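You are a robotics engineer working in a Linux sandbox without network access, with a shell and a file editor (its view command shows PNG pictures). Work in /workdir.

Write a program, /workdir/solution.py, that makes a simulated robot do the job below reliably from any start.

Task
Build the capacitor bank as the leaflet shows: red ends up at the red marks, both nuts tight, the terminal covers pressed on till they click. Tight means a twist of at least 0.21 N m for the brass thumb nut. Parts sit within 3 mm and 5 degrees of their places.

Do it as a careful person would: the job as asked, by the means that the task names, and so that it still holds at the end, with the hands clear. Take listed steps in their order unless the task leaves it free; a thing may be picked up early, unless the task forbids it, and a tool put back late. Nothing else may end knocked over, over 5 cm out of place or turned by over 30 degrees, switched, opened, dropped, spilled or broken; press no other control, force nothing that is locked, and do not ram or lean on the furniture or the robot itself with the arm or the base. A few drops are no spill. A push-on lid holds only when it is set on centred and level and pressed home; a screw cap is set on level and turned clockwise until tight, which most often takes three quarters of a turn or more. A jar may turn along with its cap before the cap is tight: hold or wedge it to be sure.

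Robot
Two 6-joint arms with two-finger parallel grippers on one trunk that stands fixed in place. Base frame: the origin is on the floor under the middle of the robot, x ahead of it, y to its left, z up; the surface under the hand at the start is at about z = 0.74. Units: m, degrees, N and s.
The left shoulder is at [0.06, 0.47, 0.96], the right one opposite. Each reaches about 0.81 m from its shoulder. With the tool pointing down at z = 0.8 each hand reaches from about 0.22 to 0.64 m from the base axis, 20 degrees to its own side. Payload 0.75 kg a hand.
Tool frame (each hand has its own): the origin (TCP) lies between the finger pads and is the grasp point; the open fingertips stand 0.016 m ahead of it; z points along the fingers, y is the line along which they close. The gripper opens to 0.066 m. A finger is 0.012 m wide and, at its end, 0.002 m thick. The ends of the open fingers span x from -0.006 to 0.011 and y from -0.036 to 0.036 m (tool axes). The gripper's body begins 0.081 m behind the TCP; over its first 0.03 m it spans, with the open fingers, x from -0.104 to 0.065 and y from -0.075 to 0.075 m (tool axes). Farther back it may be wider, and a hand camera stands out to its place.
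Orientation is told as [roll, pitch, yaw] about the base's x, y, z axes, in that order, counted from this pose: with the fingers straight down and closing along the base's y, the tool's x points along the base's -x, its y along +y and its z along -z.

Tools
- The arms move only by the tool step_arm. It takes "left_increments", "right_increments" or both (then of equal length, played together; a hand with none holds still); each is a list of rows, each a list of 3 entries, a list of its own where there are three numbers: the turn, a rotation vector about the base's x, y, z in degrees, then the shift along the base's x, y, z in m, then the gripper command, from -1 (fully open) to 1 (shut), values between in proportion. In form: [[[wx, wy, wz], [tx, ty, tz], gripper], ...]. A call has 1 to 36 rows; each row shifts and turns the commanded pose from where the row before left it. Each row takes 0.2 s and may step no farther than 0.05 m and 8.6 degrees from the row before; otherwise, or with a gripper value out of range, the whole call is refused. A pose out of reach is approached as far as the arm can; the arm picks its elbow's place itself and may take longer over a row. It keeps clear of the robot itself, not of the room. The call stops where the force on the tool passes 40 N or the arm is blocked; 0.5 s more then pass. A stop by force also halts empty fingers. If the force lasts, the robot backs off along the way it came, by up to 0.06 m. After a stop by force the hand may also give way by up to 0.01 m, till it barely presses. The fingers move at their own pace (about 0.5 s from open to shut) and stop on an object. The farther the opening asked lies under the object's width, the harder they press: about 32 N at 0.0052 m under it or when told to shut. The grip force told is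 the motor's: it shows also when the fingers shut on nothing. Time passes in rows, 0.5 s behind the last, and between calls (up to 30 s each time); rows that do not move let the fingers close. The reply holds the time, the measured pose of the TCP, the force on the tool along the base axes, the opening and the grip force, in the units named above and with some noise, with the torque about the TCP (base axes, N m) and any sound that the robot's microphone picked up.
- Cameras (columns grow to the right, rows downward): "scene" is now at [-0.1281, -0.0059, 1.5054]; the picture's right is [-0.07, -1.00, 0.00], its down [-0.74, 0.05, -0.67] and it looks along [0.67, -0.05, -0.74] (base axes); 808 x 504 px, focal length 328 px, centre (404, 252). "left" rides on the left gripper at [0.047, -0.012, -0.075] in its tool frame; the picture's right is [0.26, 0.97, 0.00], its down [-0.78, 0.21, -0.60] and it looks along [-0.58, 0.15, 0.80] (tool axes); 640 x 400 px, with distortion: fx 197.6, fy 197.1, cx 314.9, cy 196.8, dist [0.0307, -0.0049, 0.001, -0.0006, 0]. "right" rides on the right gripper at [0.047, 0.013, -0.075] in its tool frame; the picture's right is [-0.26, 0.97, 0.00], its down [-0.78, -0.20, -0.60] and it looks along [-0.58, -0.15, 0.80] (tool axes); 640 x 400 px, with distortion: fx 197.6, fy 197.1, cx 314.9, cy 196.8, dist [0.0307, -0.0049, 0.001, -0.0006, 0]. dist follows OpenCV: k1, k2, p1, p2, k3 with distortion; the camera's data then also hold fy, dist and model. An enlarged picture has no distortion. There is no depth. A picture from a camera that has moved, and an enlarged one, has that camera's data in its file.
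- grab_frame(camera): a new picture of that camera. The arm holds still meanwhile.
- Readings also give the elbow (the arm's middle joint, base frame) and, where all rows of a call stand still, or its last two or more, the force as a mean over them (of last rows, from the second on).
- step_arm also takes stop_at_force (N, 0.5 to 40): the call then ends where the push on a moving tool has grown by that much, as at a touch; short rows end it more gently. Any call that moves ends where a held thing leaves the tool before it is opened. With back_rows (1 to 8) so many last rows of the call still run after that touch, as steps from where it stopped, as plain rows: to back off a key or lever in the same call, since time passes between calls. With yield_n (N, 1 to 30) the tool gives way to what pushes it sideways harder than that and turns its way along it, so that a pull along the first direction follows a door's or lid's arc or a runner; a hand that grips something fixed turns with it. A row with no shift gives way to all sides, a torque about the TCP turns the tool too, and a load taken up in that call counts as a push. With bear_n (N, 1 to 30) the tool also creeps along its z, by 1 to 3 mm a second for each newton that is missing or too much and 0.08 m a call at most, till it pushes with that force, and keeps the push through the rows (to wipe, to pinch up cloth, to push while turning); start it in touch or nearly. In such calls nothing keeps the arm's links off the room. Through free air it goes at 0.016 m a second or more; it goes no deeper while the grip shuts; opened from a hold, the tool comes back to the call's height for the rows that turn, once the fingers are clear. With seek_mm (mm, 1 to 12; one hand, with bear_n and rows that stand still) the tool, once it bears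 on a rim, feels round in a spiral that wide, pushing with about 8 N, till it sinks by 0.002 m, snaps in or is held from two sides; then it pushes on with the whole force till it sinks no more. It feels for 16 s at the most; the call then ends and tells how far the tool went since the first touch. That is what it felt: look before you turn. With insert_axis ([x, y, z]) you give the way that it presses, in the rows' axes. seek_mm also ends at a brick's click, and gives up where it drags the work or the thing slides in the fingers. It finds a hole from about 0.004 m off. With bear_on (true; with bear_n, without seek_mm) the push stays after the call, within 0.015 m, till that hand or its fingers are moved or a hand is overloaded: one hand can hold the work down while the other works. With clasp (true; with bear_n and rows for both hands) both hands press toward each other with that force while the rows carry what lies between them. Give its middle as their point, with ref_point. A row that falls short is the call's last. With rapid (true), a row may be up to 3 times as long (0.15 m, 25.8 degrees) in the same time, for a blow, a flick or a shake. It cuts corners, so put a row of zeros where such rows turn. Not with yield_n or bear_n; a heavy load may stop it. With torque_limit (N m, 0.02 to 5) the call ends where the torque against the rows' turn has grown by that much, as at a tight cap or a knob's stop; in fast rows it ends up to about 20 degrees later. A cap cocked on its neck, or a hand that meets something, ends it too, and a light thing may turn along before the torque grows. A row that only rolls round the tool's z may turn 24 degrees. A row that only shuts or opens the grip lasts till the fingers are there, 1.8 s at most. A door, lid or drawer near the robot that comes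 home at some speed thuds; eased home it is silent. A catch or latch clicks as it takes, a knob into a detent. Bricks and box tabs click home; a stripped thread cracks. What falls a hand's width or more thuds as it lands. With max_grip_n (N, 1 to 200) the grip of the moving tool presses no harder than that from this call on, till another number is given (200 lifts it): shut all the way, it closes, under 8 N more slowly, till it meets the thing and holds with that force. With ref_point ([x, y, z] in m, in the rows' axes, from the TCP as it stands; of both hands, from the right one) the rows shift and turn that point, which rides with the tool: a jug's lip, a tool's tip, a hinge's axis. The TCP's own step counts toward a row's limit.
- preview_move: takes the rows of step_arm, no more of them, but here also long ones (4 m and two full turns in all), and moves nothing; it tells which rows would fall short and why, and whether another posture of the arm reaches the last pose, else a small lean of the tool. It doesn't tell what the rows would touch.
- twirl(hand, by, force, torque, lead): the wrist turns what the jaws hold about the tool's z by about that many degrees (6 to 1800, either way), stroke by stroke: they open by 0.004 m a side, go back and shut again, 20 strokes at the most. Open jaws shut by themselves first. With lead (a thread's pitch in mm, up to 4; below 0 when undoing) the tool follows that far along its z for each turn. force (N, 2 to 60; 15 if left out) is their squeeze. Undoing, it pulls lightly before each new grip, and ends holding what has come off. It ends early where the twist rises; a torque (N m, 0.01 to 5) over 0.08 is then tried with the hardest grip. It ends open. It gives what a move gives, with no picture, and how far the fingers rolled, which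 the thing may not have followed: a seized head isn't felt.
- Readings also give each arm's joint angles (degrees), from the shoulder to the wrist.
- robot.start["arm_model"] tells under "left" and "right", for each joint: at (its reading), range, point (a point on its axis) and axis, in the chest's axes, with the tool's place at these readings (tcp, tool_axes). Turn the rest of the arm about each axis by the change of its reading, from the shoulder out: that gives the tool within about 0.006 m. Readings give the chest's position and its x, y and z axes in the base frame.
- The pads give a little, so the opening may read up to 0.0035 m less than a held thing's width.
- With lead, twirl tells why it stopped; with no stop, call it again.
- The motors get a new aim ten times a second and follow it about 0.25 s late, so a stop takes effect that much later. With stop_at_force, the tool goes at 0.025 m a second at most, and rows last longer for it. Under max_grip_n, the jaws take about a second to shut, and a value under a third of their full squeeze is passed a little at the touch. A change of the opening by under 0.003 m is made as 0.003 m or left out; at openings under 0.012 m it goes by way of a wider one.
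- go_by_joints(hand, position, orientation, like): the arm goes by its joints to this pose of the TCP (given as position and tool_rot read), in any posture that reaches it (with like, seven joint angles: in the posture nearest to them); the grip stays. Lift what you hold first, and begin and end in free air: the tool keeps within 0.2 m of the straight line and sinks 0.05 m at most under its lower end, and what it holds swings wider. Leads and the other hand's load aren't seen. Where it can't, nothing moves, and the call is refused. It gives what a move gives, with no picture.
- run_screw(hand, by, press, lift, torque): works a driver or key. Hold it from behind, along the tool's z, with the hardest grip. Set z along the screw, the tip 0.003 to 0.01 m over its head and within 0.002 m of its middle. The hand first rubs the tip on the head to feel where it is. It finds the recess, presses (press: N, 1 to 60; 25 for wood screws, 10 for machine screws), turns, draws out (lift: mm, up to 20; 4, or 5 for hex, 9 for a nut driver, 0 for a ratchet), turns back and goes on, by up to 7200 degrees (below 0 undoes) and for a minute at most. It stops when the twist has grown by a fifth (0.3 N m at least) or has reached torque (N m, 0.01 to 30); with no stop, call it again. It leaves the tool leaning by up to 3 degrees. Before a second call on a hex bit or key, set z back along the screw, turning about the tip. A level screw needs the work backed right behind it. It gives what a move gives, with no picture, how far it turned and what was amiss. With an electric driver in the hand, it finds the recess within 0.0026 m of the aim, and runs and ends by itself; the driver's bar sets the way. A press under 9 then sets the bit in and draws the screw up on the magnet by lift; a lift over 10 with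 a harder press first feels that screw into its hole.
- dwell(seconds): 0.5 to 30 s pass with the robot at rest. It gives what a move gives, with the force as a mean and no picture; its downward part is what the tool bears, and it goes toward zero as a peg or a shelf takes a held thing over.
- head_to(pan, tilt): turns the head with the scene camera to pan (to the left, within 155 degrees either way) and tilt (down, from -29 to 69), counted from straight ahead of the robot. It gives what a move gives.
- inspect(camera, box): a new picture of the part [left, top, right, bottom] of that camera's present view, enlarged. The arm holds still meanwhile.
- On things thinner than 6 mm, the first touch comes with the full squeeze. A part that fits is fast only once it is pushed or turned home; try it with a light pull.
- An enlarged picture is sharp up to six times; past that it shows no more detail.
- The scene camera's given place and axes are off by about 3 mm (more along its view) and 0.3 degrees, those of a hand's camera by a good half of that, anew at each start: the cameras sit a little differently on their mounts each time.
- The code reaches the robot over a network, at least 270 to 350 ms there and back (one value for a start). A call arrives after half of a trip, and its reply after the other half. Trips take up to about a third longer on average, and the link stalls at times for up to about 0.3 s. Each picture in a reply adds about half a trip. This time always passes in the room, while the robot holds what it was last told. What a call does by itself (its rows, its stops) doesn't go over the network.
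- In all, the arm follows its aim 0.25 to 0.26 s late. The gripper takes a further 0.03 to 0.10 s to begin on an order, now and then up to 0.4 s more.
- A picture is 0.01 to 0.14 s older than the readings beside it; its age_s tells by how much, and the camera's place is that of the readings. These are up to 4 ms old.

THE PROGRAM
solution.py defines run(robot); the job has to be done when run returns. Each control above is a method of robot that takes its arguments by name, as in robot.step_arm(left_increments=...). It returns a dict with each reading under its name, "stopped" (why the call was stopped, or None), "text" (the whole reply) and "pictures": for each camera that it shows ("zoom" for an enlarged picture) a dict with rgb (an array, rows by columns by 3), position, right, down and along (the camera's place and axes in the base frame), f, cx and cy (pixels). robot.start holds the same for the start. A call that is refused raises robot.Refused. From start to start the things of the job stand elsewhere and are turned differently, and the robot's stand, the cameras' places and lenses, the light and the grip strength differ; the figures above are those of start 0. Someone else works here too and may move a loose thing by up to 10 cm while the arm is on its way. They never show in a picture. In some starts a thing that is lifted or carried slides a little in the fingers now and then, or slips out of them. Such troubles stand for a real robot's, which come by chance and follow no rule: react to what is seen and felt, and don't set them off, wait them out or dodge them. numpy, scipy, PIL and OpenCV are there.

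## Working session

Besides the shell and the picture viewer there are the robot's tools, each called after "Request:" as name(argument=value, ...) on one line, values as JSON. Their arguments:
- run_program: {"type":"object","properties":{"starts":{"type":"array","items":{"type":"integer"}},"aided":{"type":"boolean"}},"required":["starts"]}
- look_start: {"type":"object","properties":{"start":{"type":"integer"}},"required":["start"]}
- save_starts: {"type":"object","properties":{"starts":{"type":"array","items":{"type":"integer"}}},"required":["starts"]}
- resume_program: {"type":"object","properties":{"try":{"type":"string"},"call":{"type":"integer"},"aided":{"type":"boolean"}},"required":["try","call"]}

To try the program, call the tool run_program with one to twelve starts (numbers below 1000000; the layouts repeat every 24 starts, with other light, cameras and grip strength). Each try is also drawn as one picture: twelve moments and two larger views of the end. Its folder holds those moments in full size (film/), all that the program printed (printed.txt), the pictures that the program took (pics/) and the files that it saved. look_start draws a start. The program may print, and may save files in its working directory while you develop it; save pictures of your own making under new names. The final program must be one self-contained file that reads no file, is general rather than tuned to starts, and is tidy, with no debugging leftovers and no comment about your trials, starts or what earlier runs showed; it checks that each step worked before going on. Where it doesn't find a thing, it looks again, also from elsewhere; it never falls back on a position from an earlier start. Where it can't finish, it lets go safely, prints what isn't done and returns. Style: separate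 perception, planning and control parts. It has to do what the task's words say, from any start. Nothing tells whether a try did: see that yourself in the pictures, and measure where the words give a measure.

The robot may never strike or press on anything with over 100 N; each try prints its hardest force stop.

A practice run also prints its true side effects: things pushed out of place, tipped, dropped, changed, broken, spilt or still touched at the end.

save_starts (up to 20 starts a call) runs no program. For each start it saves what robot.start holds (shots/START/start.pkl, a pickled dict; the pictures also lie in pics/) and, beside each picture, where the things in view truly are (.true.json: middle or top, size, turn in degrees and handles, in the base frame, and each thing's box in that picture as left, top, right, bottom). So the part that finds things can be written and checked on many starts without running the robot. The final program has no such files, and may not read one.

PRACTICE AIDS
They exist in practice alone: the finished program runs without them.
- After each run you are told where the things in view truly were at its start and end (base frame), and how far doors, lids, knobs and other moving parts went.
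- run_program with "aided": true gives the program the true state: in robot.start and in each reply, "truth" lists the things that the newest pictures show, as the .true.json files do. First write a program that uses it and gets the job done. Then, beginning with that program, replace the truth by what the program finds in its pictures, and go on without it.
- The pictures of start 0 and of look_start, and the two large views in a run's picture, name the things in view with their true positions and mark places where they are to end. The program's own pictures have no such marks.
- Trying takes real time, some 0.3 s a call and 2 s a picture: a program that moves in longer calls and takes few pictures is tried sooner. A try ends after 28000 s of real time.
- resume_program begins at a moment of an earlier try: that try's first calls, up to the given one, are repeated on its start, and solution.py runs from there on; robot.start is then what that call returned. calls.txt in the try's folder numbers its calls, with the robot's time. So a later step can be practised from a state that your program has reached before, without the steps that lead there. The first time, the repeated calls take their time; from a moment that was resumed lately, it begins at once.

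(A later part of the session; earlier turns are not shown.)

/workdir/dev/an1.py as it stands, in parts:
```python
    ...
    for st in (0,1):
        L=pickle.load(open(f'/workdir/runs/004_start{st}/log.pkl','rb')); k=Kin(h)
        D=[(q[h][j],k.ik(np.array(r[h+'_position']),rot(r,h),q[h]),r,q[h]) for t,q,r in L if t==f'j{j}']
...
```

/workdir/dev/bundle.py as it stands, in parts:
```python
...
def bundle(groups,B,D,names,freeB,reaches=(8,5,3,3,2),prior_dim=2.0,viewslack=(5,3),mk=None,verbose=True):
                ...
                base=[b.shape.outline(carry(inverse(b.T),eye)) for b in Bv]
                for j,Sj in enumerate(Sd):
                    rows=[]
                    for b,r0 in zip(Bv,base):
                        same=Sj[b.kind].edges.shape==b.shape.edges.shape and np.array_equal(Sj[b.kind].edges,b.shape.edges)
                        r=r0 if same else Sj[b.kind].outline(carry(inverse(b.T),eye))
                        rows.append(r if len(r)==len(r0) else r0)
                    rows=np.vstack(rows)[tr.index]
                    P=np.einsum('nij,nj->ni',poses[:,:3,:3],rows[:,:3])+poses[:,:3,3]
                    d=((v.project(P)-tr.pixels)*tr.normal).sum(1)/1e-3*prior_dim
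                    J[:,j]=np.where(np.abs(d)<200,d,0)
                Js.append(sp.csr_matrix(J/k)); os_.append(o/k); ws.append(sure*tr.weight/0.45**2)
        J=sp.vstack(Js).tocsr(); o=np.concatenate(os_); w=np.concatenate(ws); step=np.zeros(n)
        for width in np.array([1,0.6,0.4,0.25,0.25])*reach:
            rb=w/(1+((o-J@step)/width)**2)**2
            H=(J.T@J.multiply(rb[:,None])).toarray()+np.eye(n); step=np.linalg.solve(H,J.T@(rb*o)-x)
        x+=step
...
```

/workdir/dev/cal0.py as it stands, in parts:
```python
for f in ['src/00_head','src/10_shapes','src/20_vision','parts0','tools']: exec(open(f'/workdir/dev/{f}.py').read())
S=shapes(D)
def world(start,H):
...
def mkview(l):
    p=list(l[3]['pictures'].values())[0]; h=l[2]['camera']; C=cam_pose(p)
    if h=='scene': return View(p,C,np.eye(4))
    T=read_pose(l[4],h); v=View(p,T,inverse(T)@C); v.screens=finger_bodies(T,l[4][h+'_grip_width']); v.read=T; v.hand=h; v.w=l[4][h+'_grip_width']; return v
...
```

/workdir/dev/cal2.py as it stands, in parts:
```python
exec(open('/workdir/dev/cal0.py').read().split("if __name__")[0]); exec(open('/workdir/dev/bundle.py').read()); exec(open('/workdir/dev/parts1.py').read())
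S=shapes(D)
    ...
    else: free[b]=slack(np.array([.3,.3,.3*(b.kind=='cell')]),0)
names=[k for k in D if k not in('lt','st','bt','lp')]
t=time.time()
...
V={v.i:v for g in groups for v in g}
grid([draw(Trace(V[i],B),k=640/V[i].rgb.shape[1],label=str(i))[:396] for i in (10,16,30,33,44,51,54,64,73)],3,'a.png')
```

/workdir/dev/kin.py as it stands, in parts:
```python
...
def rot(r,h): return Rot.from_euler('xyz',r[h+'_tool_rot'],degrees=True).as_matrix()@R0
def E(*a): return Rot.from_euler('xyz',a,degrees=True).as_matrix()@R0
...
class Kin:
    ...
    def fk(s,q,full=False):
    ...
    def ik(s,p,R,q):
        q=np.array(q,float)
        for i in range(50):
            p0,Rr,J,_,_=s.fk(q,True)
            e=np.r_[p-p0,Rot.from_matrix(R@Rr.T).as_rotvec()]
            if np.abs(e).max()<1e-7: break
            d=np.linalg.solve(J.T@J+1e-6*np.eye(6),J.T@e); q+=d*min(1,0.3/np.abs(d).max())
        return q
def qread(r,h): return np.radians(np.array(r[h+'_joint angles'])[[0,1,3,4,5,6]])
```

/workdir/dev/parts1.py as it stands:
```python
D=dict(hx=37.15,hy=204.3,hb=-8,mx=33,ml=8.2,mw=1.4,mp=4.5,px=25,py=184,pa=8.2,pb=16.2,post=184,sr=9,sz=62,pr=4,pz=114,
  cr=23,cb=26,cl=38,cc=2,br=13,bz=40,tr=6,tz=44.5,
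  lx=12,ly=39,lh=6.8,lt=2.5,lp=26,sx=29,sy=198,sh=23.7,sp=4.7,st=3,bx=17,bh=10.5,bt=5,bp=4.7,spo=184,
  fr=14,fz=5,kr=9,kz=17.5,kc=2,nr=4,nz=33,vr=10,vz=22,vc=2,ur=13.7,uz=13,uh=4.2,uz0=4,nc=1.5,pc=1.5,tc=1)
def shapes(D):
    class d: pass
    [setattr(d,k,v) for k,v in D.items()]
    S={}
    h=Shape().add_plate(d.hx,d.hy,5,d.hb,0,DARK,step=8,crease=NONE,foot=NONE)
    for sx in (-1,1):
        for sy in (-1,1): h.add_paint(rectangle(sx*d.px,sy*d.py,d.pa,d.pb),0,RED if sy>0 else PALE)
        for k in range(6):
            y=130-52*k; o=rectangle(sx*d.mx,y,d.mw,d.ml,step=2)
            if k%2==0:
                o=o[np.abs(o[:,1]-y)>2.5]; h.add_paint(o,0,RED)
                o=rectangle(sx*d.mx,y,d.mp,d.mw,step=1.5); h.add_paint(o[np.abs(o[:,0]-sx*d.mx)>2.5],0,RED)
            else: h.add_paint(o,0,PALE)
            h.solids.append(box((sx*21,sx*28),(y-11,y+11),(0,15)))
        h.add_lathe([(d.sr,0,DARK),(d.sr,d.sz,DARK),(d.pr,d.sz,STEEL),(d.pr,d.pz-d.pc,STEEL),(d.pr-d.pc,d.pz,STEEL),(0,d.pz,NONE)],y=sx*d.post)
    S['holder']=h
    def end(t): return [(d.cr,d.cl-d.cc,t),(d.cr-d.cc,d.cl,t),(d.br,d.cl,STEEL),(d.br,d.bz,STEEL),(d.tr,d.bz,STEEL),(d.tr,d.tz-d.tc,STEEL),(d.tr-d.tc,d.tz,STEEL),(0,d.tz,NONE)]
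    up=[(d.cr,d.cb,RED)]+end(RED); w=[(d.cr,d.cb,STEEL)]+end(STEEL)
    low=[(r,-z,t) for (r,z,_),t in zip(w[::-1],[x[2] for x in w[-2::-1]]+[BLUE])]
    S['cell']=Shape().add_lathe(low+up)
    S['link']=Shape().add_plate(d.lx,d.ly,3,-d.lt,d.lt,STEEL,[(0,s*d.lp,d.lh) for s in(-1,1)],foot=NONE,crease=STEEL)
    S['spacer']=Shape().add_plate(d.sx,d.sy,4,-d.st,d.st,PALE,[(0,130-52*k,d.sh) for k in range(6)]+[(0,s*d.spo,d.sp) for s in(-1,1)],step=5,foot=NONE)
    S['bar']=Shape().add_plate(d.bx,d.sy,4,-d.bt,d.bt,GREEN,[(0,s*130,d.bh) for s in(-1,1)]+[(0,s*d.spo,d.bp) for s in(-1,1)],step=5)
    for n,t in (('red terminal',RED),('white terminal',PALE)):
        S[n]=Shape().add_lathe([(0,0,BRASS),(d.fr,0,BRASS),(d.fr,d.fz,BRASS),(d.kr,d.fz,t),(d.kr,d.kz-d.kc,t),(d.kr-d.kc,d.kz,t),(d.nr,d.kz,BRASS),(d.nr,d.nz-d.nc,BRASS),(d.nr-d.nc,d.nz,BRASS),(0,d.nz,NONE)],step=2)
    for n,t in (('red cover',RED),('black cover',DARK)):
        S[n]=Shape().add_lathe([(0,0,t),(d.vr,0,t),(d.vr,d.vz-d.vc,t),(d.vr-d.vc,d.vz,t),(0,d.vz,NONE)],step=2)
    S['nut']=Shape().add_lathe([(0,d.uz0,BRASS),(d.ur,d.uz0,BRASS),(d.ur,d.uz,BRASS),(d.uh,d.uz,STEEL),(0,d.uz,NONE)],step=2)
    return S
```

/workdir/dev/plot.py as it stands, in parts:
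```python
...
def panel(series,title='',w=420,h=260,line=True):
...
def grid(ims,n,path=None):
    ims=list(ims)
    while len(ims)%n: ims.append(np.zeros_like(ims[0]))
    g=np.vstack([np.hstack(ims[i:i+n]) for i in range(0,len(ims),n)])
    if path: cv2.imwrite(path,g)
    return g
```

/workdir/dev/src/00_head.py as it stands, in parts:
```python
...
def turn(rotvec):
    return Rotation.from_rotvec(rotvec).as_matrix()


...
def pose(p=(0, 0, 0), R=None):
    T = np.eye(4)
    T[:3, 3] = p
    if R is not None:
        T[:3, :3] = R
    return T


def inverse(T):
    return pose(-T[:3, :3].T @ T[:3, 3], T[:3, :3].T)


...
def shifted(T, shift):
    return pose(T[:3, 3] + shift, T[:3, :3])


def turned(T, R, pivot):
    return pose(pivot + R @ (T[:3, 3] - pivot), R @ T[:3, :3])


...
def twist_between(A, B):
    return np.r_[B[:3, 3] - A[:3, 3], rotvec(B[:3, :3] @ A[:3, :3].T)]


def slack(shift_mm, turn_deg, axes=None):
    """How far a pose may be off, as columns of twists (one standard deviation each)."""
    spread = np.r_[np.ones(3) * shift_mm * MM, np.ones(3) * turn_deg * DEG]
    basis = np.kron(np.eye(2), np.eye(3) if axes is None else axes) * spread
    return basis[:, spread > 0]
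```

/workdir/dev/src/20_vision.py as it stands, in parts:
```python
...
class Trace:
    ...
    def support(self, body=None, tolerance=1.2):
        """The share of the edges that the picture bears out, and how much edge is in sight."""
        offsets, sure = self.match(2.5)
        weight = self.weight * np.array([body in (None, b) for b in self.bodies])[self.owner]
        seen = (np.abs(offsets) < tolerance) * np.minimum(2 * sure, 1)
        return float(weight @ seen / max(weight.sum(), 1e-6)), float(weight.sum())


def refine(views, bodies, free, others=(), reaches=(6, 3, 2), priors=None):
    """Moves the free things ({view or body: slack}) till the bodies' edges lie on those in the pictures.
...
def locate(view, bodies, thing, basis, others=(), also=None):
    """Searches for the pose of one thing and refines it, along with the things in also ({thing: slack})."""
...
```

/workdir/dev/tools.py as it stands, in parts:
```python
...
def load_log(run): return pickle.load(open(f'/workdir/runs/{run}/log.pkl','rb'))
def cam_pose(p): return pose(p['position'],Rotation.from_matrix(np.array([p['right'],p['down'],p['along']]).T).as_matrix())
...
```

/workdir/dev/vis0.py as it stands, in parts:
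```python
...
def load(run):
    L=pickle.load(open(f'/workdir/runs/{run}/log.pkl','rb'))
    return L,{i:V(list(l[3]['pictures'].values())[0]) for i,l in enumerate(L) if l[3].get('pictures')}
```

View /workdir/dev/a.png

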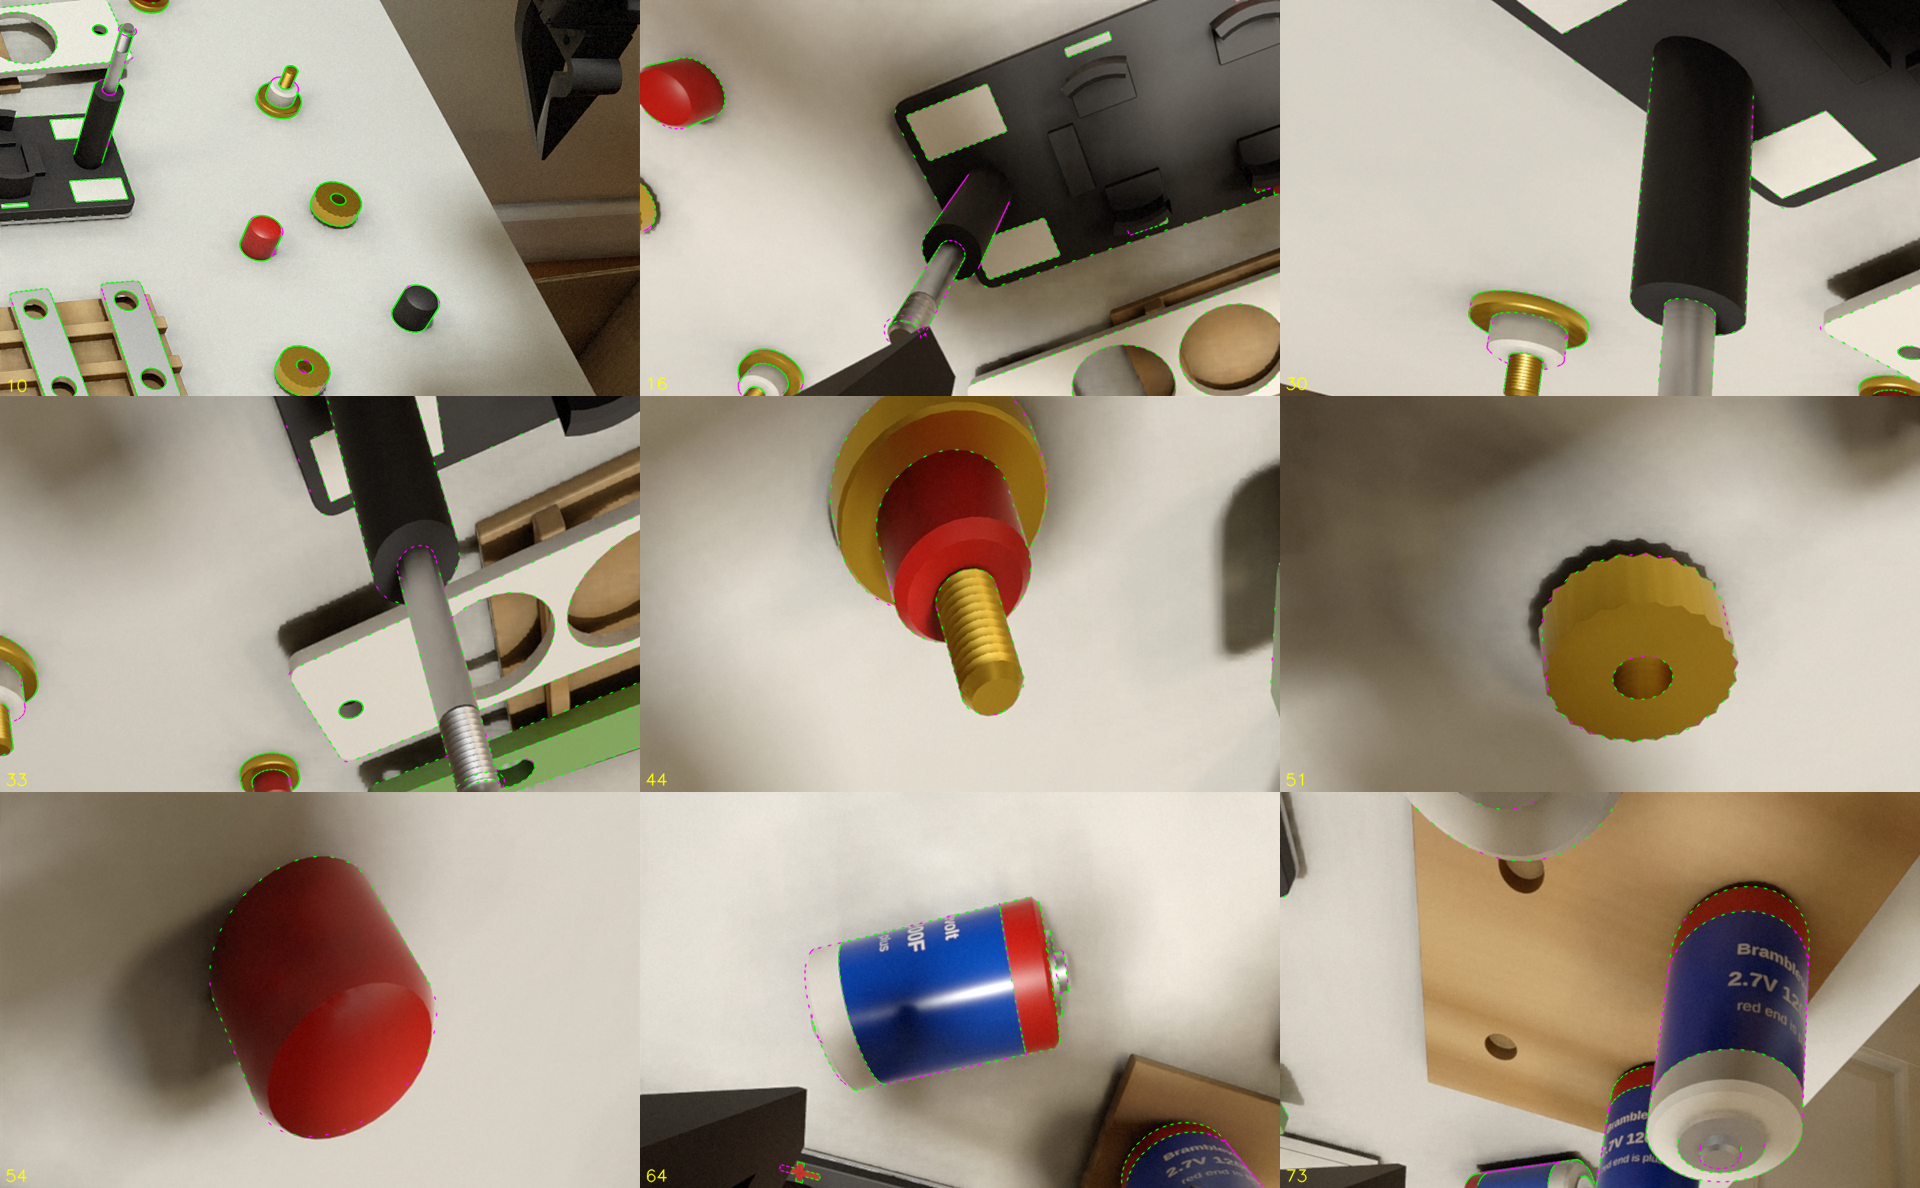

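```bash
cd /workdir/dev; python3 - <<'E'
s=open('parts1.py').read()
s=s.replace("sz=62,pr=4,pz=114","sz=64,pr=4,pz=118").replace("pc=1.5,tc=1","pc=2,tc=1,vt=9,vk=14").replace("uz0=4,nc=1.5","uz0=4,nc=2")
s=s.replace("[(0,0,t),(d.vr,0,t),(d.vr,d.vz-d.vc,t),(d.vr-d.vc,d.vz,t),(0,d.vz,NONE)]","[(0,0,t),(d.vr,0,t),(d.vr,d.vk,t),(d.vt,d.vz,t),(0,d.vz,NONE)]")
open('parts1.py','w').write(s)
s=open('cal2.py').read()
s=s.replace("(10,16,30,33,44,51,54,64,73)","(3,5,26,76,50,54)").replace("names=[k for k in D if k not in('lt','st','bt','lp')]","names=['pz','pc','vt','vz','vr','vk','tz','kz','nz']")
open('cal2.py','w').write(s)
E
python3 cal2.py | sed -n 11,13p
cat > an6.py <<'E'
exec(open('/workdir/dev/cal0.py').read().split("if __name__")[0]); exec(open('/workdir/dev/parts1.py').read())
S=shapes(D); out={}
for st in (0,1,2):
    L=load_log(f'006_start{st}'); 
    B=[b for b in world(st,[0.47,-0.13,0.7543,0])]
    sc=[mkview(l) for l in L if l[1]=='scene' and l[0]=='inspect']
    v=sc[0]; tr,_=locate(v,[b for b in B if b.kind in('link','spacer','bar')],v,slack(5,0.4)); print(st,'scene',twist_between(cam_pose(L[3][3]['pictures']['zoom']),v.T)*1e3,tr.support())
    for u in sc: u.T=v.T
    H=B[0]; best=None
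    for dx in (-0.02,0,0.02):
        for dy in (-0.03,0,0.03):
            H.T=pose([0.47+dx,-0.13+dy,0.754]); tr,_=locate(v,[H],H,slack(np.array([10,10,0]),np.array([0,0,3])),B)
            if best is None or tr.support()[0]>best[0]: best=(tr.support()[0],H.T)
    H.T=best[1]; print('holder',best[0],H.p*1e3,np.degrees(np.arctan2(H.T[1,0],H.T[0,0])))
    free={b:slack(np.array([1,1,0]),np.array([0,0,0.5])) for b in B if b.kind in('link','spacer','bar','holder')}
    refine([v],list(free),free,B)
    rows=[]; last={}
    for l in L:
        if l[0]=='grab_frame' and l[1] not in('scene','finger'):
            v=mkview(l); h=v.hand
            if h in last: v.T=v.read@last[h]
            tr,sp=locate(v,B,v,slack(5,3)); s=tr.support()
            if s[0]>0.6: last[h]=inverse(v.read)@v.T
            rows.append(dict(h=h,tag=l[1],read=v.read,true=v.T,cov=sp,sup=s,r={k:x for k,x in l[4].items() if k not in('pictures','text')},mount=v.mount))
    print(np.round([r['sup'][0] for r in rows],2))
    out[st]=rows
pickle.dump(out,open('an6.pkl','wb'))
E
python3 an6.py
```

```text
pz=119.00(0.40) pc=3.40(0.42) vt=8.75(0.03) vz=20.75(0.05) vr=9.97(0.01) vk=17.05(0.18) tz=43.55(0.04) kz=17.54(0.03) nz=33.49(0.05)
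17.510542631149292
holder [ 471.02 -129.81  754.42] -0.03
0 scene [-1.19 -2.04  1.78  3.9  -7.15  1.8 ] (0.9445089553906645, 1128.8848506114891)
holder 0.9531114750185862 [ 471.41 -129.6   754.  ] -0.01172611830342256
[0.89 0.92 0.88 0.92 0.91 0.93 0.9  0.92 0.94 0.89 0.91 0.88 0.92 0.92 0.94 0.93 0.92 0.87 0.86 0.9  0.94 0.93 0.92 0.88 0.93 0.86 0.81 0.91 0.93 0.89 0.89 0.9  0.94 0.89 0.87 0.92 0.92 0.92 0.92
 0.92 0.92 0.91 0.9  0.9  0.91 0.91 0.89 0.9  0.91 0.92 0.92 0.92 0.91 0.9  0.89 0.9  0.9  0.9  0.89 0.9  0.9  0.91 0.91 0.92 0.9  0.91 0.9  0.9  0.92 0.91 0.9  0.91 0.9  0.9  0.91 0.9  0.9  0.9
 0.91 0.91 0.91 0.9  0.92 0.91 0.83 0.84 0.67 0.83 0.82 0.78 0.78 0.83 0.72 0.76 0.74 0.78 0.83 0.83 0.85 0.82 0.88 0.84 0.67 0.74 0.75 0.84 0.75 0.81 0.79 0.86 0.85 0.84 0.83 0.83 0.63 0.71 0.87
 0.71 0.67 0.67 0.8  0.8  0.78 0.79 0.8  0.79 0.8  0.83 0.83 0.85 0.83 0.81 0.81 0.79 0.81 0.8  0.8  0.81 0.81 0.83 0.84 0.84 0.82 0.81 0.81 0.79 0.76 0.77 0.8  0.81 0.81 0.81 0.84 0.81 0.8  0.8
 0.83 0.85 0.84 0.84 0.85 0.82 0.8  0.8  0.81 0.8  0.8  0.81]
1 scene [-1.91  3.96 -2.06 -4.89  1.2  -0.39] (0.9244457138495051, 1158.3056431860182)
holder 0.9565874449231377 [ 471.5  -129.82  754.  ] 0.11165079113209236
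[0.91 0.93 0.9  0.94 0.92 0.92 0.92 0.92 0.95 0.89 0.92 0.92 0.95 0.93 0.95 0.93 0.93 0.88 0.87 0.89 0.96 0.94 0.94 0.89 0.93 0.86 0.88 0.94 0.94 0.9  0.91 0.94 0.93 0.91 0.91 0.94 0.93 0.93 0.93
 0.93 0.93 0.92 0.94 0.94 0.94 0.94 0.93 0.93 0.92 0.93 0.93 0.93 0.93 0.92 0.93 0.93 0.94 0.94 0.92 0.92 0.93 0.94 0.92 0.92 0.93 0.94 0.93 0.93 0.93 0.93 0.93 0.93 0.94 0.93 0.93 0.94 0.93 0.93
 0.93 0.93 0.92 0.92 0.93 0.93 0.83 0.93 0.69 0.91 0.82 0.8  0.78 0.9  0.69 0.82 0.72 0.82 0.84 0.85 0.92 0.85 0.88 0.86 0.65 0.74 0.78 0.86 0.65 0.72 0.84 0.92 0.9  0.85 0.82 0.86 0.84 0.83 0.88
 0.62 0.75 0.68 0.88 0.89 0.89 0.89 0.89 0.88 0.86 0.86 0.87 0.86 0.86 0.87 0.88 0.88 0.89 0.88 0.88 0.87 0.86 0.86 0.86 0.85 0.86 0.87 0.87 0.86 0.85 0.85 0.86 0.87 0.9  0.9  0.9  0.9  0.9  0.9
 0.88 0.87 0.88 0.88 0.86 0.86 0.89 0.88 0.88 0.87 0.89 0.87]
2 scene [ 5.37 -3.56  2.23  1.19  9.21  2.2 ] (0.9447333923169345, 1152.6619690130792)
holder 0.940560596326013 [ 471.76 -129.62  754.  ] -0.07256632801807686
[0.87 0.9  0.9  0.9  0.89 0.91 0.88 0.9  0.9  0.88 0.9  0.9  0.91 0.91 0.91 0.93 0.89 0.89 0.83 0.85 0.9  0.89 0.92 0.85 0.9  0.85 0.86 0.88 0.88 0.82 0.89 0.87 0.91 0.9  0.86 0.89 0.87 0.88 0.87
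 0.88 0.87 0.88 0.89 0.9  0.9  0.9  0.89 0.88 0.88 0.88 0.89 0.88 0.88 0.88 0.89 0.89 0.9  0.9  0.9  0.88 0.89 0.87 0.88 0.88 0.89 0.88 0.88 0.89 0.9  0.89 0.88 0.88 0.88 0.89 0.91 0.89 0.89 0.88
 0.88 0.87 0.89 0.88 0.88 0.88 0.87 0.87 0.86 0.88 0.84 0.82 0.83 0.85 0.78 0.86 0.78 0.8  0.79 0.89 0.9  0.86 0.86 0.88 0.78 0.82 0.77 0.86 0.77 0.83 0.86 0.88 0.87 0.88 0.89 0.88 0.83 0.85 0.85
 0.79 0.79 0.78 0.87 0.88 0.88 0.88 0.87 0.87 0.86 0.87 0.86 0.86 0.86 0.86 0.87 0.87 0.88 0.87 0.86 0.86 0.86 0.87 0.87 0.86 0.87 0.87 0.86 0.86 0.85 0.84 0.86 0.86 0.87 0.87 0.89 0.88 0.87 0.87
 0.87 0.87 0.87 0.87 0.87 0.86 0.87 0.87 0.88 0.87 0.87 0.86]
```

View /workdir/dev/a.png

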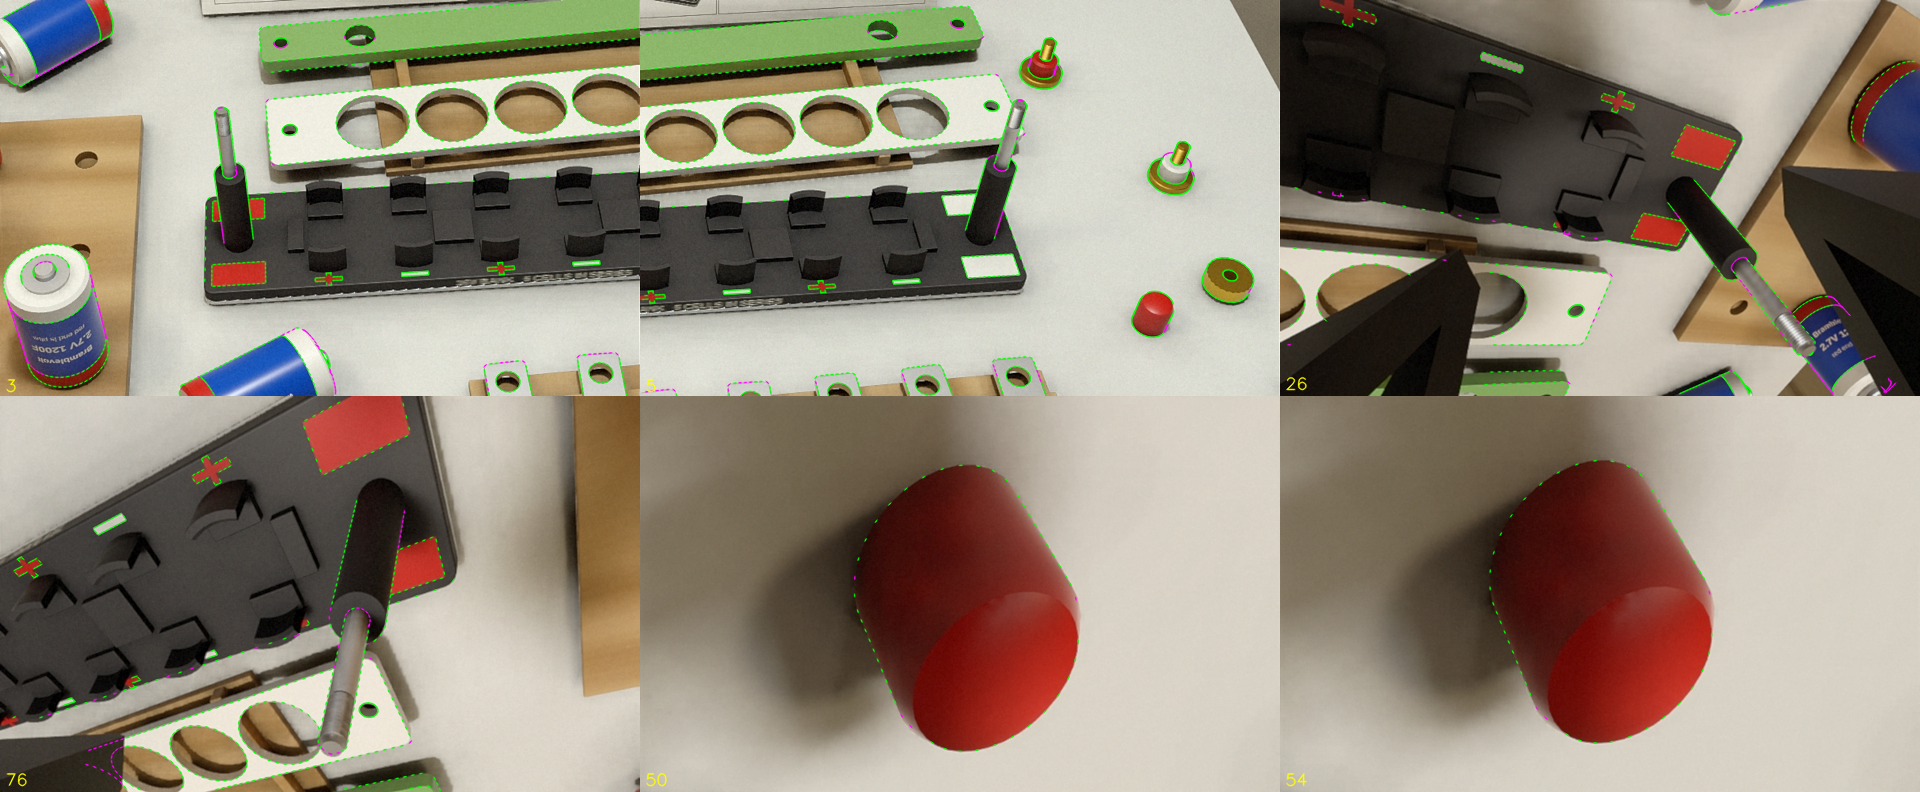

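```bash
cd /workdir/dev; cat > an6b.py <<'E'
for f in ['src/00_head','tools','kin']: exec(open(f'/workdir/dev/{f}.py').read())
out=pickle.load(open('an6.pkl','rb'))
ims=[]
for st,rows in out.items():
  for h in ('right','left'):
    k=Kin(h); R=[r for r in rows if r['h']==h and r['tag']=='rand' and r['sup'][0]>0.7]
    A=[];b=[];W=[]
    for r in R:
        q=k.ik(r['read'][:3,3],r['read'][:3,:3],qread(r['r'],h)); p,Rm,J,el,Wr=k.fk(q,True)
        e=twist_between(r['read'],r['true'])
        mount=np.kron(np.eye(2),Rm)
        base=np.eye(6); base[:3,3:]=np.array([np.cross(a,p-k.S) for a in np.eye(3)]).T
        # gravity torque proxies
        def tq(P,j0,j1): 
            t=np.zeros(6)
            for j in range(j0,j1): t[j]=(J[:3,j]+np.cross(J[3:,j],P-p))@(-Z)
            return t
        g=2*tq(p-0.1*Rm[:,2],0,6)+1*tq((el+Wr)/2,0,3)
        r['q']=q; r['J']=J; r['e']=e
        A.append(np.hstack([J,mount,base,J*g])); b.append(e); W.append(np.linalg.inv(np.linalg.cholesky(r['cov']*4+np.diag([1e-8]*3+[1e-6]*3))))
    A=np.array(A); b=np.array(b); W=np.array(W)
    for name,cols in (('joints',range(6)),('j+mount',range(12)),('j+m+base',range(18)),('j+m+g',list(range(12))+list(range(18,24))),('all',range(24))):
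        cols=list(cols); sc=np.r_[[0.03]*6,[0.002]*3,[0.004]*3,[0.002]*3,[0.005]*3,[0.05]*6][cols]
        M=(W@A[:,:,cols]*sc).reshape(-1,len(cols)); x=np.linalg.solve(M.T@M+np.eye(len(cols)),M.T@np.einsum('nij,nj->ni',W,b).ravel())*sc
        res=b-A[:,:,cols]@x
        print(st,h,name.ljust(9),'rms',res.std(0)*np.repeat([1e3,57.3],3),'x',x*np.r_[[57.3]*6,[1e3]*3,[57.3]*3,[1e3]*3,[57.3]*3,[57.3]*6][cols] if name=='j+m+g' else '')
    if h=='right':
        R2=[r for r in rows if r['h']==h and r['tag'][0]=='j']
        for j in (0,3,4,5):
            xs=[];ys=[]
            for r in R2:
                if r['tag']==f'j{j}':
                    q=k.ik(r['read'][:3,3],r['read'][:3,:3],qread(r['r'],h)); qt=k.ik(r['true'][:3,3],r['true'][:3,:3],q); xs.append(q[j]*57.3); ys.append((qt-q)[j]*57.3)
            ims.append(panel([(xs,ys)],f'{st} j{j}'))
grid(ims,4,'a.png')
E
python3 an6b.py
```

```text
0 right joints    rms [0.39 0.68 0.64 0.11 0.09 0.09] x 
0 right j+mount   rms [0.32 0.44 0.6  0.13 0.1  0.06] x 
0 right j+m+base  rms [0.24 0.25 0.23 0.05 0.08 0.04] x 
0 right j+m+g     rms [0.38 0.38 0.54 0.11 0.11 0.05] x [-0.46 -0.37  0.82  1.1  -0.79  3.02 -0.5  -0.42 -0.95  0.21  0.01  0.05  0.    0.17 -0.24 -1.85 -0.28 -0.  ]
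0 right all       rms [0.24 0.25 0.23 0.05 0.07 0.04] x 
0 left joints    rms [0.68 1.06 0.68 0.12 0.17 0.06] x 
0 left j+mount   rms [0.34 0.63 0.44 0.11 0.16 0.06] x 
0 left j+m+base  rms [0.29 0.28 0.44 0.05 0.14 0.06] x 
0 left j+m+g     rms [0.34 0.63 0.42 0.12 0.15 0.07] x [-1.37 -0.01 -0.29  2.69  0.85 -0.84 -0.08  1.99  0.88 -0.    0.06  0.01  0.   -0.02  0.49 -0.41  0.36  0.  ]
0 left all       rms [0.28 0.27 0.42 0.05 0.14 0.06] x 
1 right joints    rms [0.67 1.23 0.9  0.14 0.13 0.1 ] x 
1 right j+mount   rms [0.54 1.05 0.76 0.11 0.12 0.09] x 
1 right j+m+base  rms [0.23 0.28 0.21 0.05 0.09 0.05] x 
1 right j+m+g     rms [0.47 1.01 0.69 0.11 0.13 0.07] x [-0.14 -0.89  0.18  1.47 -1.31  1.19  0.35  0.43 -1.79 -0.24 -0.01  0.02  0.    0.25  0.49  2.77 -2.05  0.  ]
1 right all       rms [0.21 0.26 0.21 0.05 0.08 0.05] x 
1 left joints    rms [1.24 0.56 0.91 0.12 0.21 0.08] x 
1 left j+mount   rms [0.41 0.45 0.88 0.12 0.21 0.05] x 
1 left j+m+base  rms [0.25 0.18 0.71 0.07 0.19 0.05] x 
1 left j+m+g     rms [0.4  0.44 0.79 0.13 0.22 0.05] x [ 1.5  -0.13 -0.36 -3.51 -1.45 -0.42  1.21  0.85 -1.42 -0.32  0.06  0.01  0.    0.14  0.88  0.67 -1.61 -0.  ]
1 left all       rms [0.24 0.16 0.69 0.08 0.2  0.04] x 
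2 right joints    rms [1.21 1.46 1.2  0.14 0.13 0.08] x 
2 right j+mount   rms [0.94 1.51 0.98 0.26 0.13 0.12] x 
2 right j+m+base  rms [0.46 0.32 0.42 0.09 0.11 0.07] x 
2 right j+m+g     rms [0.85 1.41 0.81 0.23 0.16 0.09] x [ 0.29  2.1  -0.52 -2.35  2.51 -1.08  0.47 -1.   -0.69 -0.35  0.2  -0.02  0.   -0.62 -1.57 -4.81  2.86  0.  ]
2 right all       rms [0.46 0.32 0.42 0.09 0.11 0.06] x 
2 left joints    rms [2.16 1.48 0.84 0.09 0.14 0.15] x 
2 left j+mount   rms [0.7  0.86 0.7  0.11 0.17 0.09] x 
2 left j+m+base  rms [0.55 0.27 0.43 0.08 0.13 0.08] x 
2 left j+m+g     rms [0.62 0.83 0.56 0.14 0.16 0.08] x [-0.19 -0.96  0.6   1.45 -1.26  2.55  3.94  0.81 -0.74  0.   -0.16 -0.05  0.    0.31  0.22  1.66 -2.58  0.  ]
2 left all       rms [0.54 0.25 0.43 0.07 0.13 0.07] x 
```

View /workdir/dev/a.png

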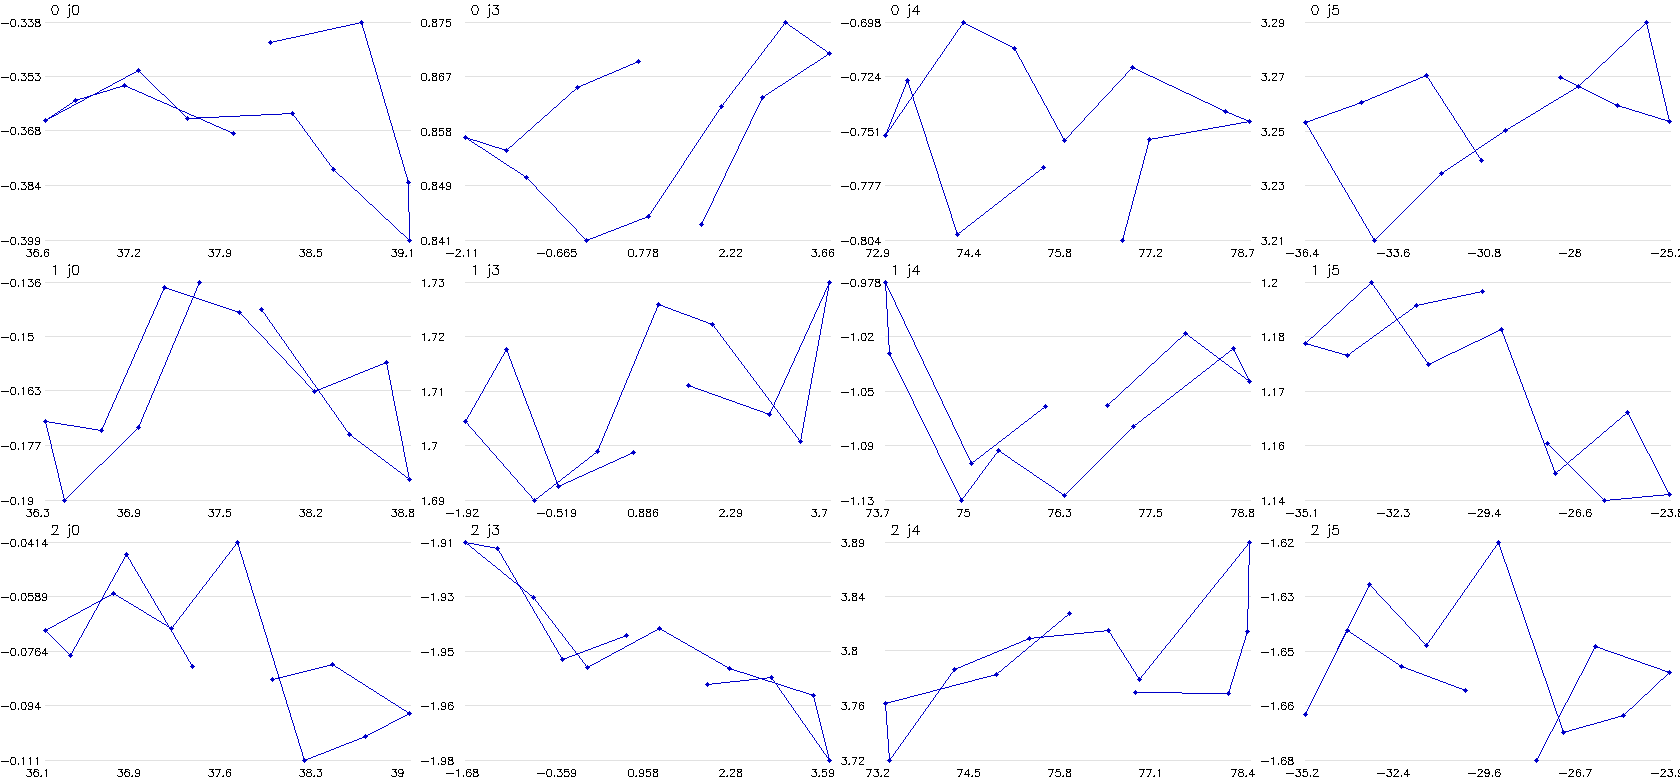

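```bash
cd /workdir/dev; cat > an6c.py <<'E'
for f in ['src/00_head','tools','kin']: exec(open(f'/workdir/dev/{f}.py').read())
from scipy.optimize import least_squares
out=pickle.load(open('an6.pkl','rb'))
for st,rows in out.items():
  for h in ('right','left'):
    k=Kin(h); R=[r for r in rows if r['h']==h and r['tag']=='rand' and r['sup'][0]>0.78]
    for r in R:
        r['q']=q=k.ik(r['read'][:3,3],r['read'][:3,:3],qread(r['r'],h)); p,Rm,J,el,Wr=k.fk(q,True)
        def tq(P,j0,j1): 
            t=np.zeros(6)
            for j in range(j0,j1): t[j]=(J[:3,j]+np.cross(J[3:,j],P-p))@(-Z)
            return t
        r['g']=2*tq(p-0.1*Rm[:,2],0,6)+1*tq((el+Wr)/2,0,3)
        r['W']=np.linalg.inv(np.linalg.cholesky(r['cov']*4+np.diag([1e-8]*3+[1e-6]*3)))
    for name,sc in (('j+m+shift',np.r_[[0.03]*6,[0.002]*3,[0.004]*3,[0.005]*3,[1e-9]*3,[1e-9]*6]),('j+m+base',np.r_[[0.03]*6,[0.002]*3,[0.004]*3,[0.005]*3,[0.01]*3,[1e-9]*6]),('all',np.r_[[0.03]*6,[0.002]*3,[0.004]*3,[0.005]*3,[0.01]*3,[0.02]*6])):
        def err(x):
            x=x*sc; E=[]
            for r in R:
                T=pose(*k.fk(r['q']+x[:6]+x[18:]*r['g']))@pose(x[6:9],turn(x[9:12])); T=shifted(turned(T,turn(x[15:18]),k.S),x[12:15])
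                E.append(twist_between(T,r['true']))
            return np.array(E)
        f=lambda x: np.r_[np.concatenate([r['W']@e for r,e in zip(R,err(x))]),x]
        x=least_squares(f,np.zeros(24),diff_step=None,x_scale=1,max_nfev=6).x
        X_=x*sc*np.r_[[57.3]*6,[1e3]*3,[57.3]*3,[1e3]*3,[57.3]*3,[57.3]*6]
        print(st,h,name.ljust(9),'rms',err(x).std(0)*np.repeat([1e3,57.3],3),'j',X_[:6],'m',X_[6:12],'b',X_[12:18],X_[18:] if name=='all' else '')
E
python3 an6c.py
```

```text
0 right j+m+shift rms [0.31 0.35 0.56 0.13 0.1  0.05] j [-0.34 -0.03  0.77  1.15 -0.97  3.09] m [-0.45 -0.4   1.05  0.24 -0.05  0.06] b [ 0.74 -1.07  3.64 -0.    0.   -0.  ] 
0 right j+m+base  rms [0.24 0.25 0.24 0.05 0.08 0.04] j [-0.27  0.29  0.8   1.3  -0.96  3.14] m [-0.57 -0.71  0.65  0.09 -0.03  0.06] b [ 0.54 -1.09  1.94 -0.04 -0.62 -0.03] 
0 right all       rms [0.24 0.25 0.24 0.04 0.08 0.04] j [-0.27  0.4   0.84  1.3  -0.97  3.14] m [-0.56 -0.73  0.84  0.09 -0.04  0.06] b [ 0.41 -1.16  2.3  -0.01 -0.66 -0.03] [ 0.   -0.02 -0.09  0.26  0.25  0.  ]
0 left j+m+shift rms [0.3  0.2  0.29 0.07 0.09 0.04] j [-0.86 -0.18  0.31  2.68  0.89 -0.39] m [ 0.1   1.78  0.93 -0.14 -0.02  0.01] b [ 4.72  2.91 -0.2  -0.   -0.   -0.  ] 
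0 left j+m+base  rms [0.3  0.2  0.27 0.04 0.09 0.04] j [-0.77  0.25  0.26  2.73  0.88 -0.37] m [ 0.07  1.85  0.68 -0.11 -0.03  0.01] b [ 4.71  3.09 -0.32 -0.22 -0.34  0.08] 
0 left all       rms [0.3  0.19 0.26 0.04 0.09 0.03] j [-0.76 -0.06  0.29  2.73  0.95 -0.37] m [ 0.07  1.83  0.1  -0.11 -0.02  0.01] b [ 5.01  2.83 -1.41 -0.11 -0.25  0.08] [ 0.    0.07  0.01 -0.56 -0.48  0.  ]
1 right j+m+shift rms [0.26 0.32 0.62 0.1  0.08 0.05] j [-0.47  0.12 -0.59  1.37 -1.14  0.93] m [ 0.06  0.34 -2.07 -0.31  0.13  0.02] b [-5.95  0.03 -0.88  0.    0.    0.  ] 
1 right j+m+base  rms [0.23 0.28 0.22 0.05 0.09 0.05] j [-0.45  0.07 -0.65  1.22 -1.18  0.89] m [ 0.11  0.66 -1.74 -0.18  0.13  0.02] b [-6.03 -0.06  0.73  0.18  0.42 -0.05] 
1 right all       rms [0.21 0.27 0.22 0.05 0.08 0.05] j [-0.46  0.39 -0.75  1.21 -1.24  0.88] m [ 0.1   0.64 -1.3  -0.19  0.13  0.02] b [-6.55 -0.29  1.86  0.2   0.39 -0.05] [ 0.   -0.11  0.02 -0.16  0.66  0.  ]
1 left j+m+shift rms [0.26 0.2  0.65 0.06 0.13 0.04] j [ 1.01  0.22  0.16 -3.55 -1.55 -0.84] m [ 1.38  1.07 -0.74 -0.22  0.06  0.01] b [-4.47 -2.61  0.51  0.   -0.    0.  ] 
1 left j+m+base  rms [0.18 0.14 0.49 0.04 0.12 0.04] j [ 0.96  0.41  0.08 -3.39 -1.54 -0.75] m [ 1.46  1.33 -0.81 -0.08 -0.    0.01] b [-4.22 -2.21  1.07  0.18 -0.33 -0.11] 
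1 left all       rms [0.19 0.14 0.48 0.04 0.12 0.03] j [ 0.96  0.35  0.07 -3.39 -1.54 -0.75] m [ 1.46  1.34 -0.53 -0.08 -0.01  0.01] b [-4.15 -2.34  1.07  0.14 -0.38 -0.11] [0.   0.04 0.09 0.52 0.01 0.  ]
2 right j+m+shift rms [0.46 0.33 0.46 0.1  0.12 0.07] j [ 0.73 -0.1   0.43 -2.22  2.16 -0.76] m [ 0.99 -0.84  0.46 -0.28  0.02 -0.01] b [ 9.53  1.82  0.91  0.    0.   -0.  ] 
2 right j+m+base  rms [0.45 0.32 0.41 0.09 0.12 0.06] j [ 0.65 -0.16  0.41 -2.27  2.16 -0.77] m [ 1.01 -0.73  0.53 -0.23  0.02 -0.01] b [9.59 1.76 1.38 0.04 0.17 0.07] 
2 right all       rms [0.45 0.32 0.4  0.09 0.12 0.06] j [ 0.67 -0.48  0.6  -2.27  2.18 -0.75] m [ 0.99 -0.72  0.56 -0.23  0.03 -0.01] b [9.99 1.91 0.8  0.04 0.2  0.07] [-0.    0.13 -0.13  0.41  0.17  0.  ]
2 left j+m+shift rms [0.53 0.28 0.46 0.08 0.13 0.08] j [-0.55  0.17 -0.21  1.44 -1.39  2.23] m [ 3.28  1.2  -0.65  0.06  0.05 -0.04] b [-6.07  0.84  0.44 -0.    0.    0.  ] 
2 left j+m+base  rms [0.53 0.28 0.45 0.08 0.13 0.08] j [-0.5   0.11 -0.21  1.42 -1.39  2.22] m [ 3.28  1.17 -0.64  0.04  0.04 -0.04] b [-6.05  0.82  0.4   0.01  0.06  0.06] 
2 left all       rms [0.53 0.26 0.45 0.07 0.13 0.07] j [-0.49 -0.26  0.08  1.43 -1.24  2.22] m [ 3.27  1.15 -1.69  0.04  0.04 -0.04] b [-5.54  0.33 -1.35  0.11  0.15  0.05] [ 0.    0.09 -0.32 -0.52 -1.17  0.  ]
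```

```bash
cd /workdir/dev; sed -n '/^def run/,$p' ../runs/004_start0/solution.py; cat an3.py; python3 an3.py >/dev/null; python3 - <<'E'
import pickle
L=pickle.load(open('/workdir/runs/006_start0/log.pkl','rb'))
print(L[8][3]['text']); print(L[9][3]['text'])
E
```

```text
def run(robot):
    s=robot.start
    H=('left','right'); K={h:Kin(h) for h in H}
    cmd={h:[np.array(s[h+'_position']),rot(s,h)] for h in H}
    qc={h:K[h].ik(*cmd[h],qread(s,h)) for h in H}
    def goq(qs,tag,n=None,hold=0):
        inc={}
        if n is None:
            n=1
            for h in H:
                p,R=K[h].fk(qs[h]); n=max(n,np.linalg.norm(p-cmd[h][0])/0.025,Rot.from_matrix(R@cmd[h][1].T).magnitude()/np.radians(6))
            n=int(np.ceil(n))
        for h in H:
            p,R=K[h].fk(qs[h])
            dp=p-cmd[h][0]; dr=Rot.from_matrix(R@cmd[h][1].T).as_rotvec(degrees=True)
            inc[h+'_increments']=[[list(dr/n),list(dp/n),-1]]*n+[[[0,0,0],[0,0,0],-1]]*hold
            cmd[h]=[p,R]; qc[h]=qs[h].copy()
        r=robot.step_arm(**inc); r.pop('pictures',None)
        if r['stopped']: print(r['text'])
        LOG.append((tag,{h:qs[h].copy() for h in H},r))
    for pose in [dict(left=([0.45,0.22,0.95],E(0,0,0)),right=([0.47,-0.18,0.93],E(0,0,90))),dict(left=([0.30,0.28,0.92],E(0,0,-40)),right=([0.36,-0.4,0.85],E(0,0,0)))]:
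        q0={h:K[h].ik(*pose[h],qc[h]) for h in H}
        goq(q0,'go')
        for j in range(6):
            for a in list(np.arange(0.3,2.5,0.3))+list(np.arange(2.1,-2.5,-0.3))+list(np.arange(-2.1,0.1,0.3)):
                goq({h:q0[h]+np.radians(a)*np.eye(6)[j] for h in H},f'j{j}')
    rng=np.random.default_rng(0)
    for i in range(25):
        pose=dict(left=([rng.uniform(0.3,0.48),rng.uniform(0.12,0.3),rng.uniform(0.93,1.0)],E(rng.uniform(-20,0),rng.uniform(-20,0),rng.uniform(-80,30))),
                  right=([rng.uniform(0.33,0.48),rng.uniform(-0.45,-0.17),rng.uniform(0.92,1.0)],E(rng.uniform(0,20),rng.uniform(-20,0),rng.uniform(-30,90))))
        q0={h:K[h].ik(*pose[h],qc[h]) for h in H}
        goq(q0,'far'); goq(q0,'stay'); goq(q0,'stay',hold=8)
    pickle.dump(LOG,open('log.pkl','wb'))
import sys; sys.path.insert(0,'/workdir/dev')
from kin import *; from plot import *
import pickle
L=pickle.load(open(f'/workdir/runs/004_start0/log.pkl','rb')); h='right'; k=Kin(h)
Q=np.array([k.ik(np.array(r[h+'_position']),rot(r,h),q[h]) for t,q,r in L]); C=np.array([q[h] for t,q,r in L])
np.set_printoptions(precision=2,suppress=True,linewidth=200,sign=' ',floatmode='fixed')
for i in list(range(0,100)):
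    r=L[i][2]
    print(L[i][0],'%5.2f'%np.degrees(C[i]-C[0]).sum(),np.degrees(Q[i]-C[0]),np.round((np.array(r[h+'_position'])-k.fk(C[i])[0])*1e3,1),r[h+'_force'],r[h+'_ft_torque'])
taken
t: 18.9
left_position: [0.2799, 0.4206, 1.0027]
left_tool_rot: [-0.6, 0.2, 0.2]
left_force: [5.7, -1.7, -1.2]
left_ft_torque: [0.05, -0.12, 0.03]
left_grip_width: 0.066
left_finger_force: 0.1
left_joint angles: [12.1, -24.3, 0.0, 124.9, 0.6, 79.5, 12.1]
left_elbow: [-0.007, 0.4841, 1.2579]
right_position: [0.5162, -0.1843, 0.915]
right_tool_rot: [21.0, 2.5, -27.2]
right_force: [19.4, 9.8, -0.6]
right_ft_torque: [-0.19, 0.17, 0.11]
right_grip_width: 0.066
right_finger_force: 0.1
right_joint angles: [26.8, 29.0, 0.0, 79.0, 16.9, 57.3, 47.1]
right_elbow: [0.236, -0.381, 1.1941]
right joints allow a turn about the tool's z of: [120.0, -220.0]
chest position: [0.0002, -0.0, 0.9599]
chest axes: [[1.0, 0.0, 0.0], [0.0, 1.0, 0.0], [0.0, 0.0, 1.0]]
head pan, tilt: [-4.3, 47.6]
```

```bash
cd /workdir/dev; cat > an4.py <<'E'
import sys; sys.path.insert(0,'/workdir/dev')
from kin import *; from plot import *
import pickle
ims=[]
for st,h in ((0,'right'),(1,'right'),(1,'left')):
    L=pickle.load(open(f'/workdir/runs/004_start{st}/log.pkl','rb')); k=Kin(h)
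    Q=np.degrees([k.ik(np.array(r[h+'_position']),rot(r,h),q[h]) for t,q,r in L]); C=np.degrees([q[h] for t,q,r in L])
    tags=[t for t,_,_ in L]; n=tags.index('go',1)
    for j in range(6):
        ims.append(panel([(np.arange(n),(Q-C)[:n,j]),(np.arange(n),0.2*(C-C[0])[:n,j])],f'{st} {h} j{j} err',w=640,h=220))
grid([ims[i+6*k] for i in range(6) for k in range(3)],3,'a.png')
E
python3 an4.py
```

```text
(no output)
```

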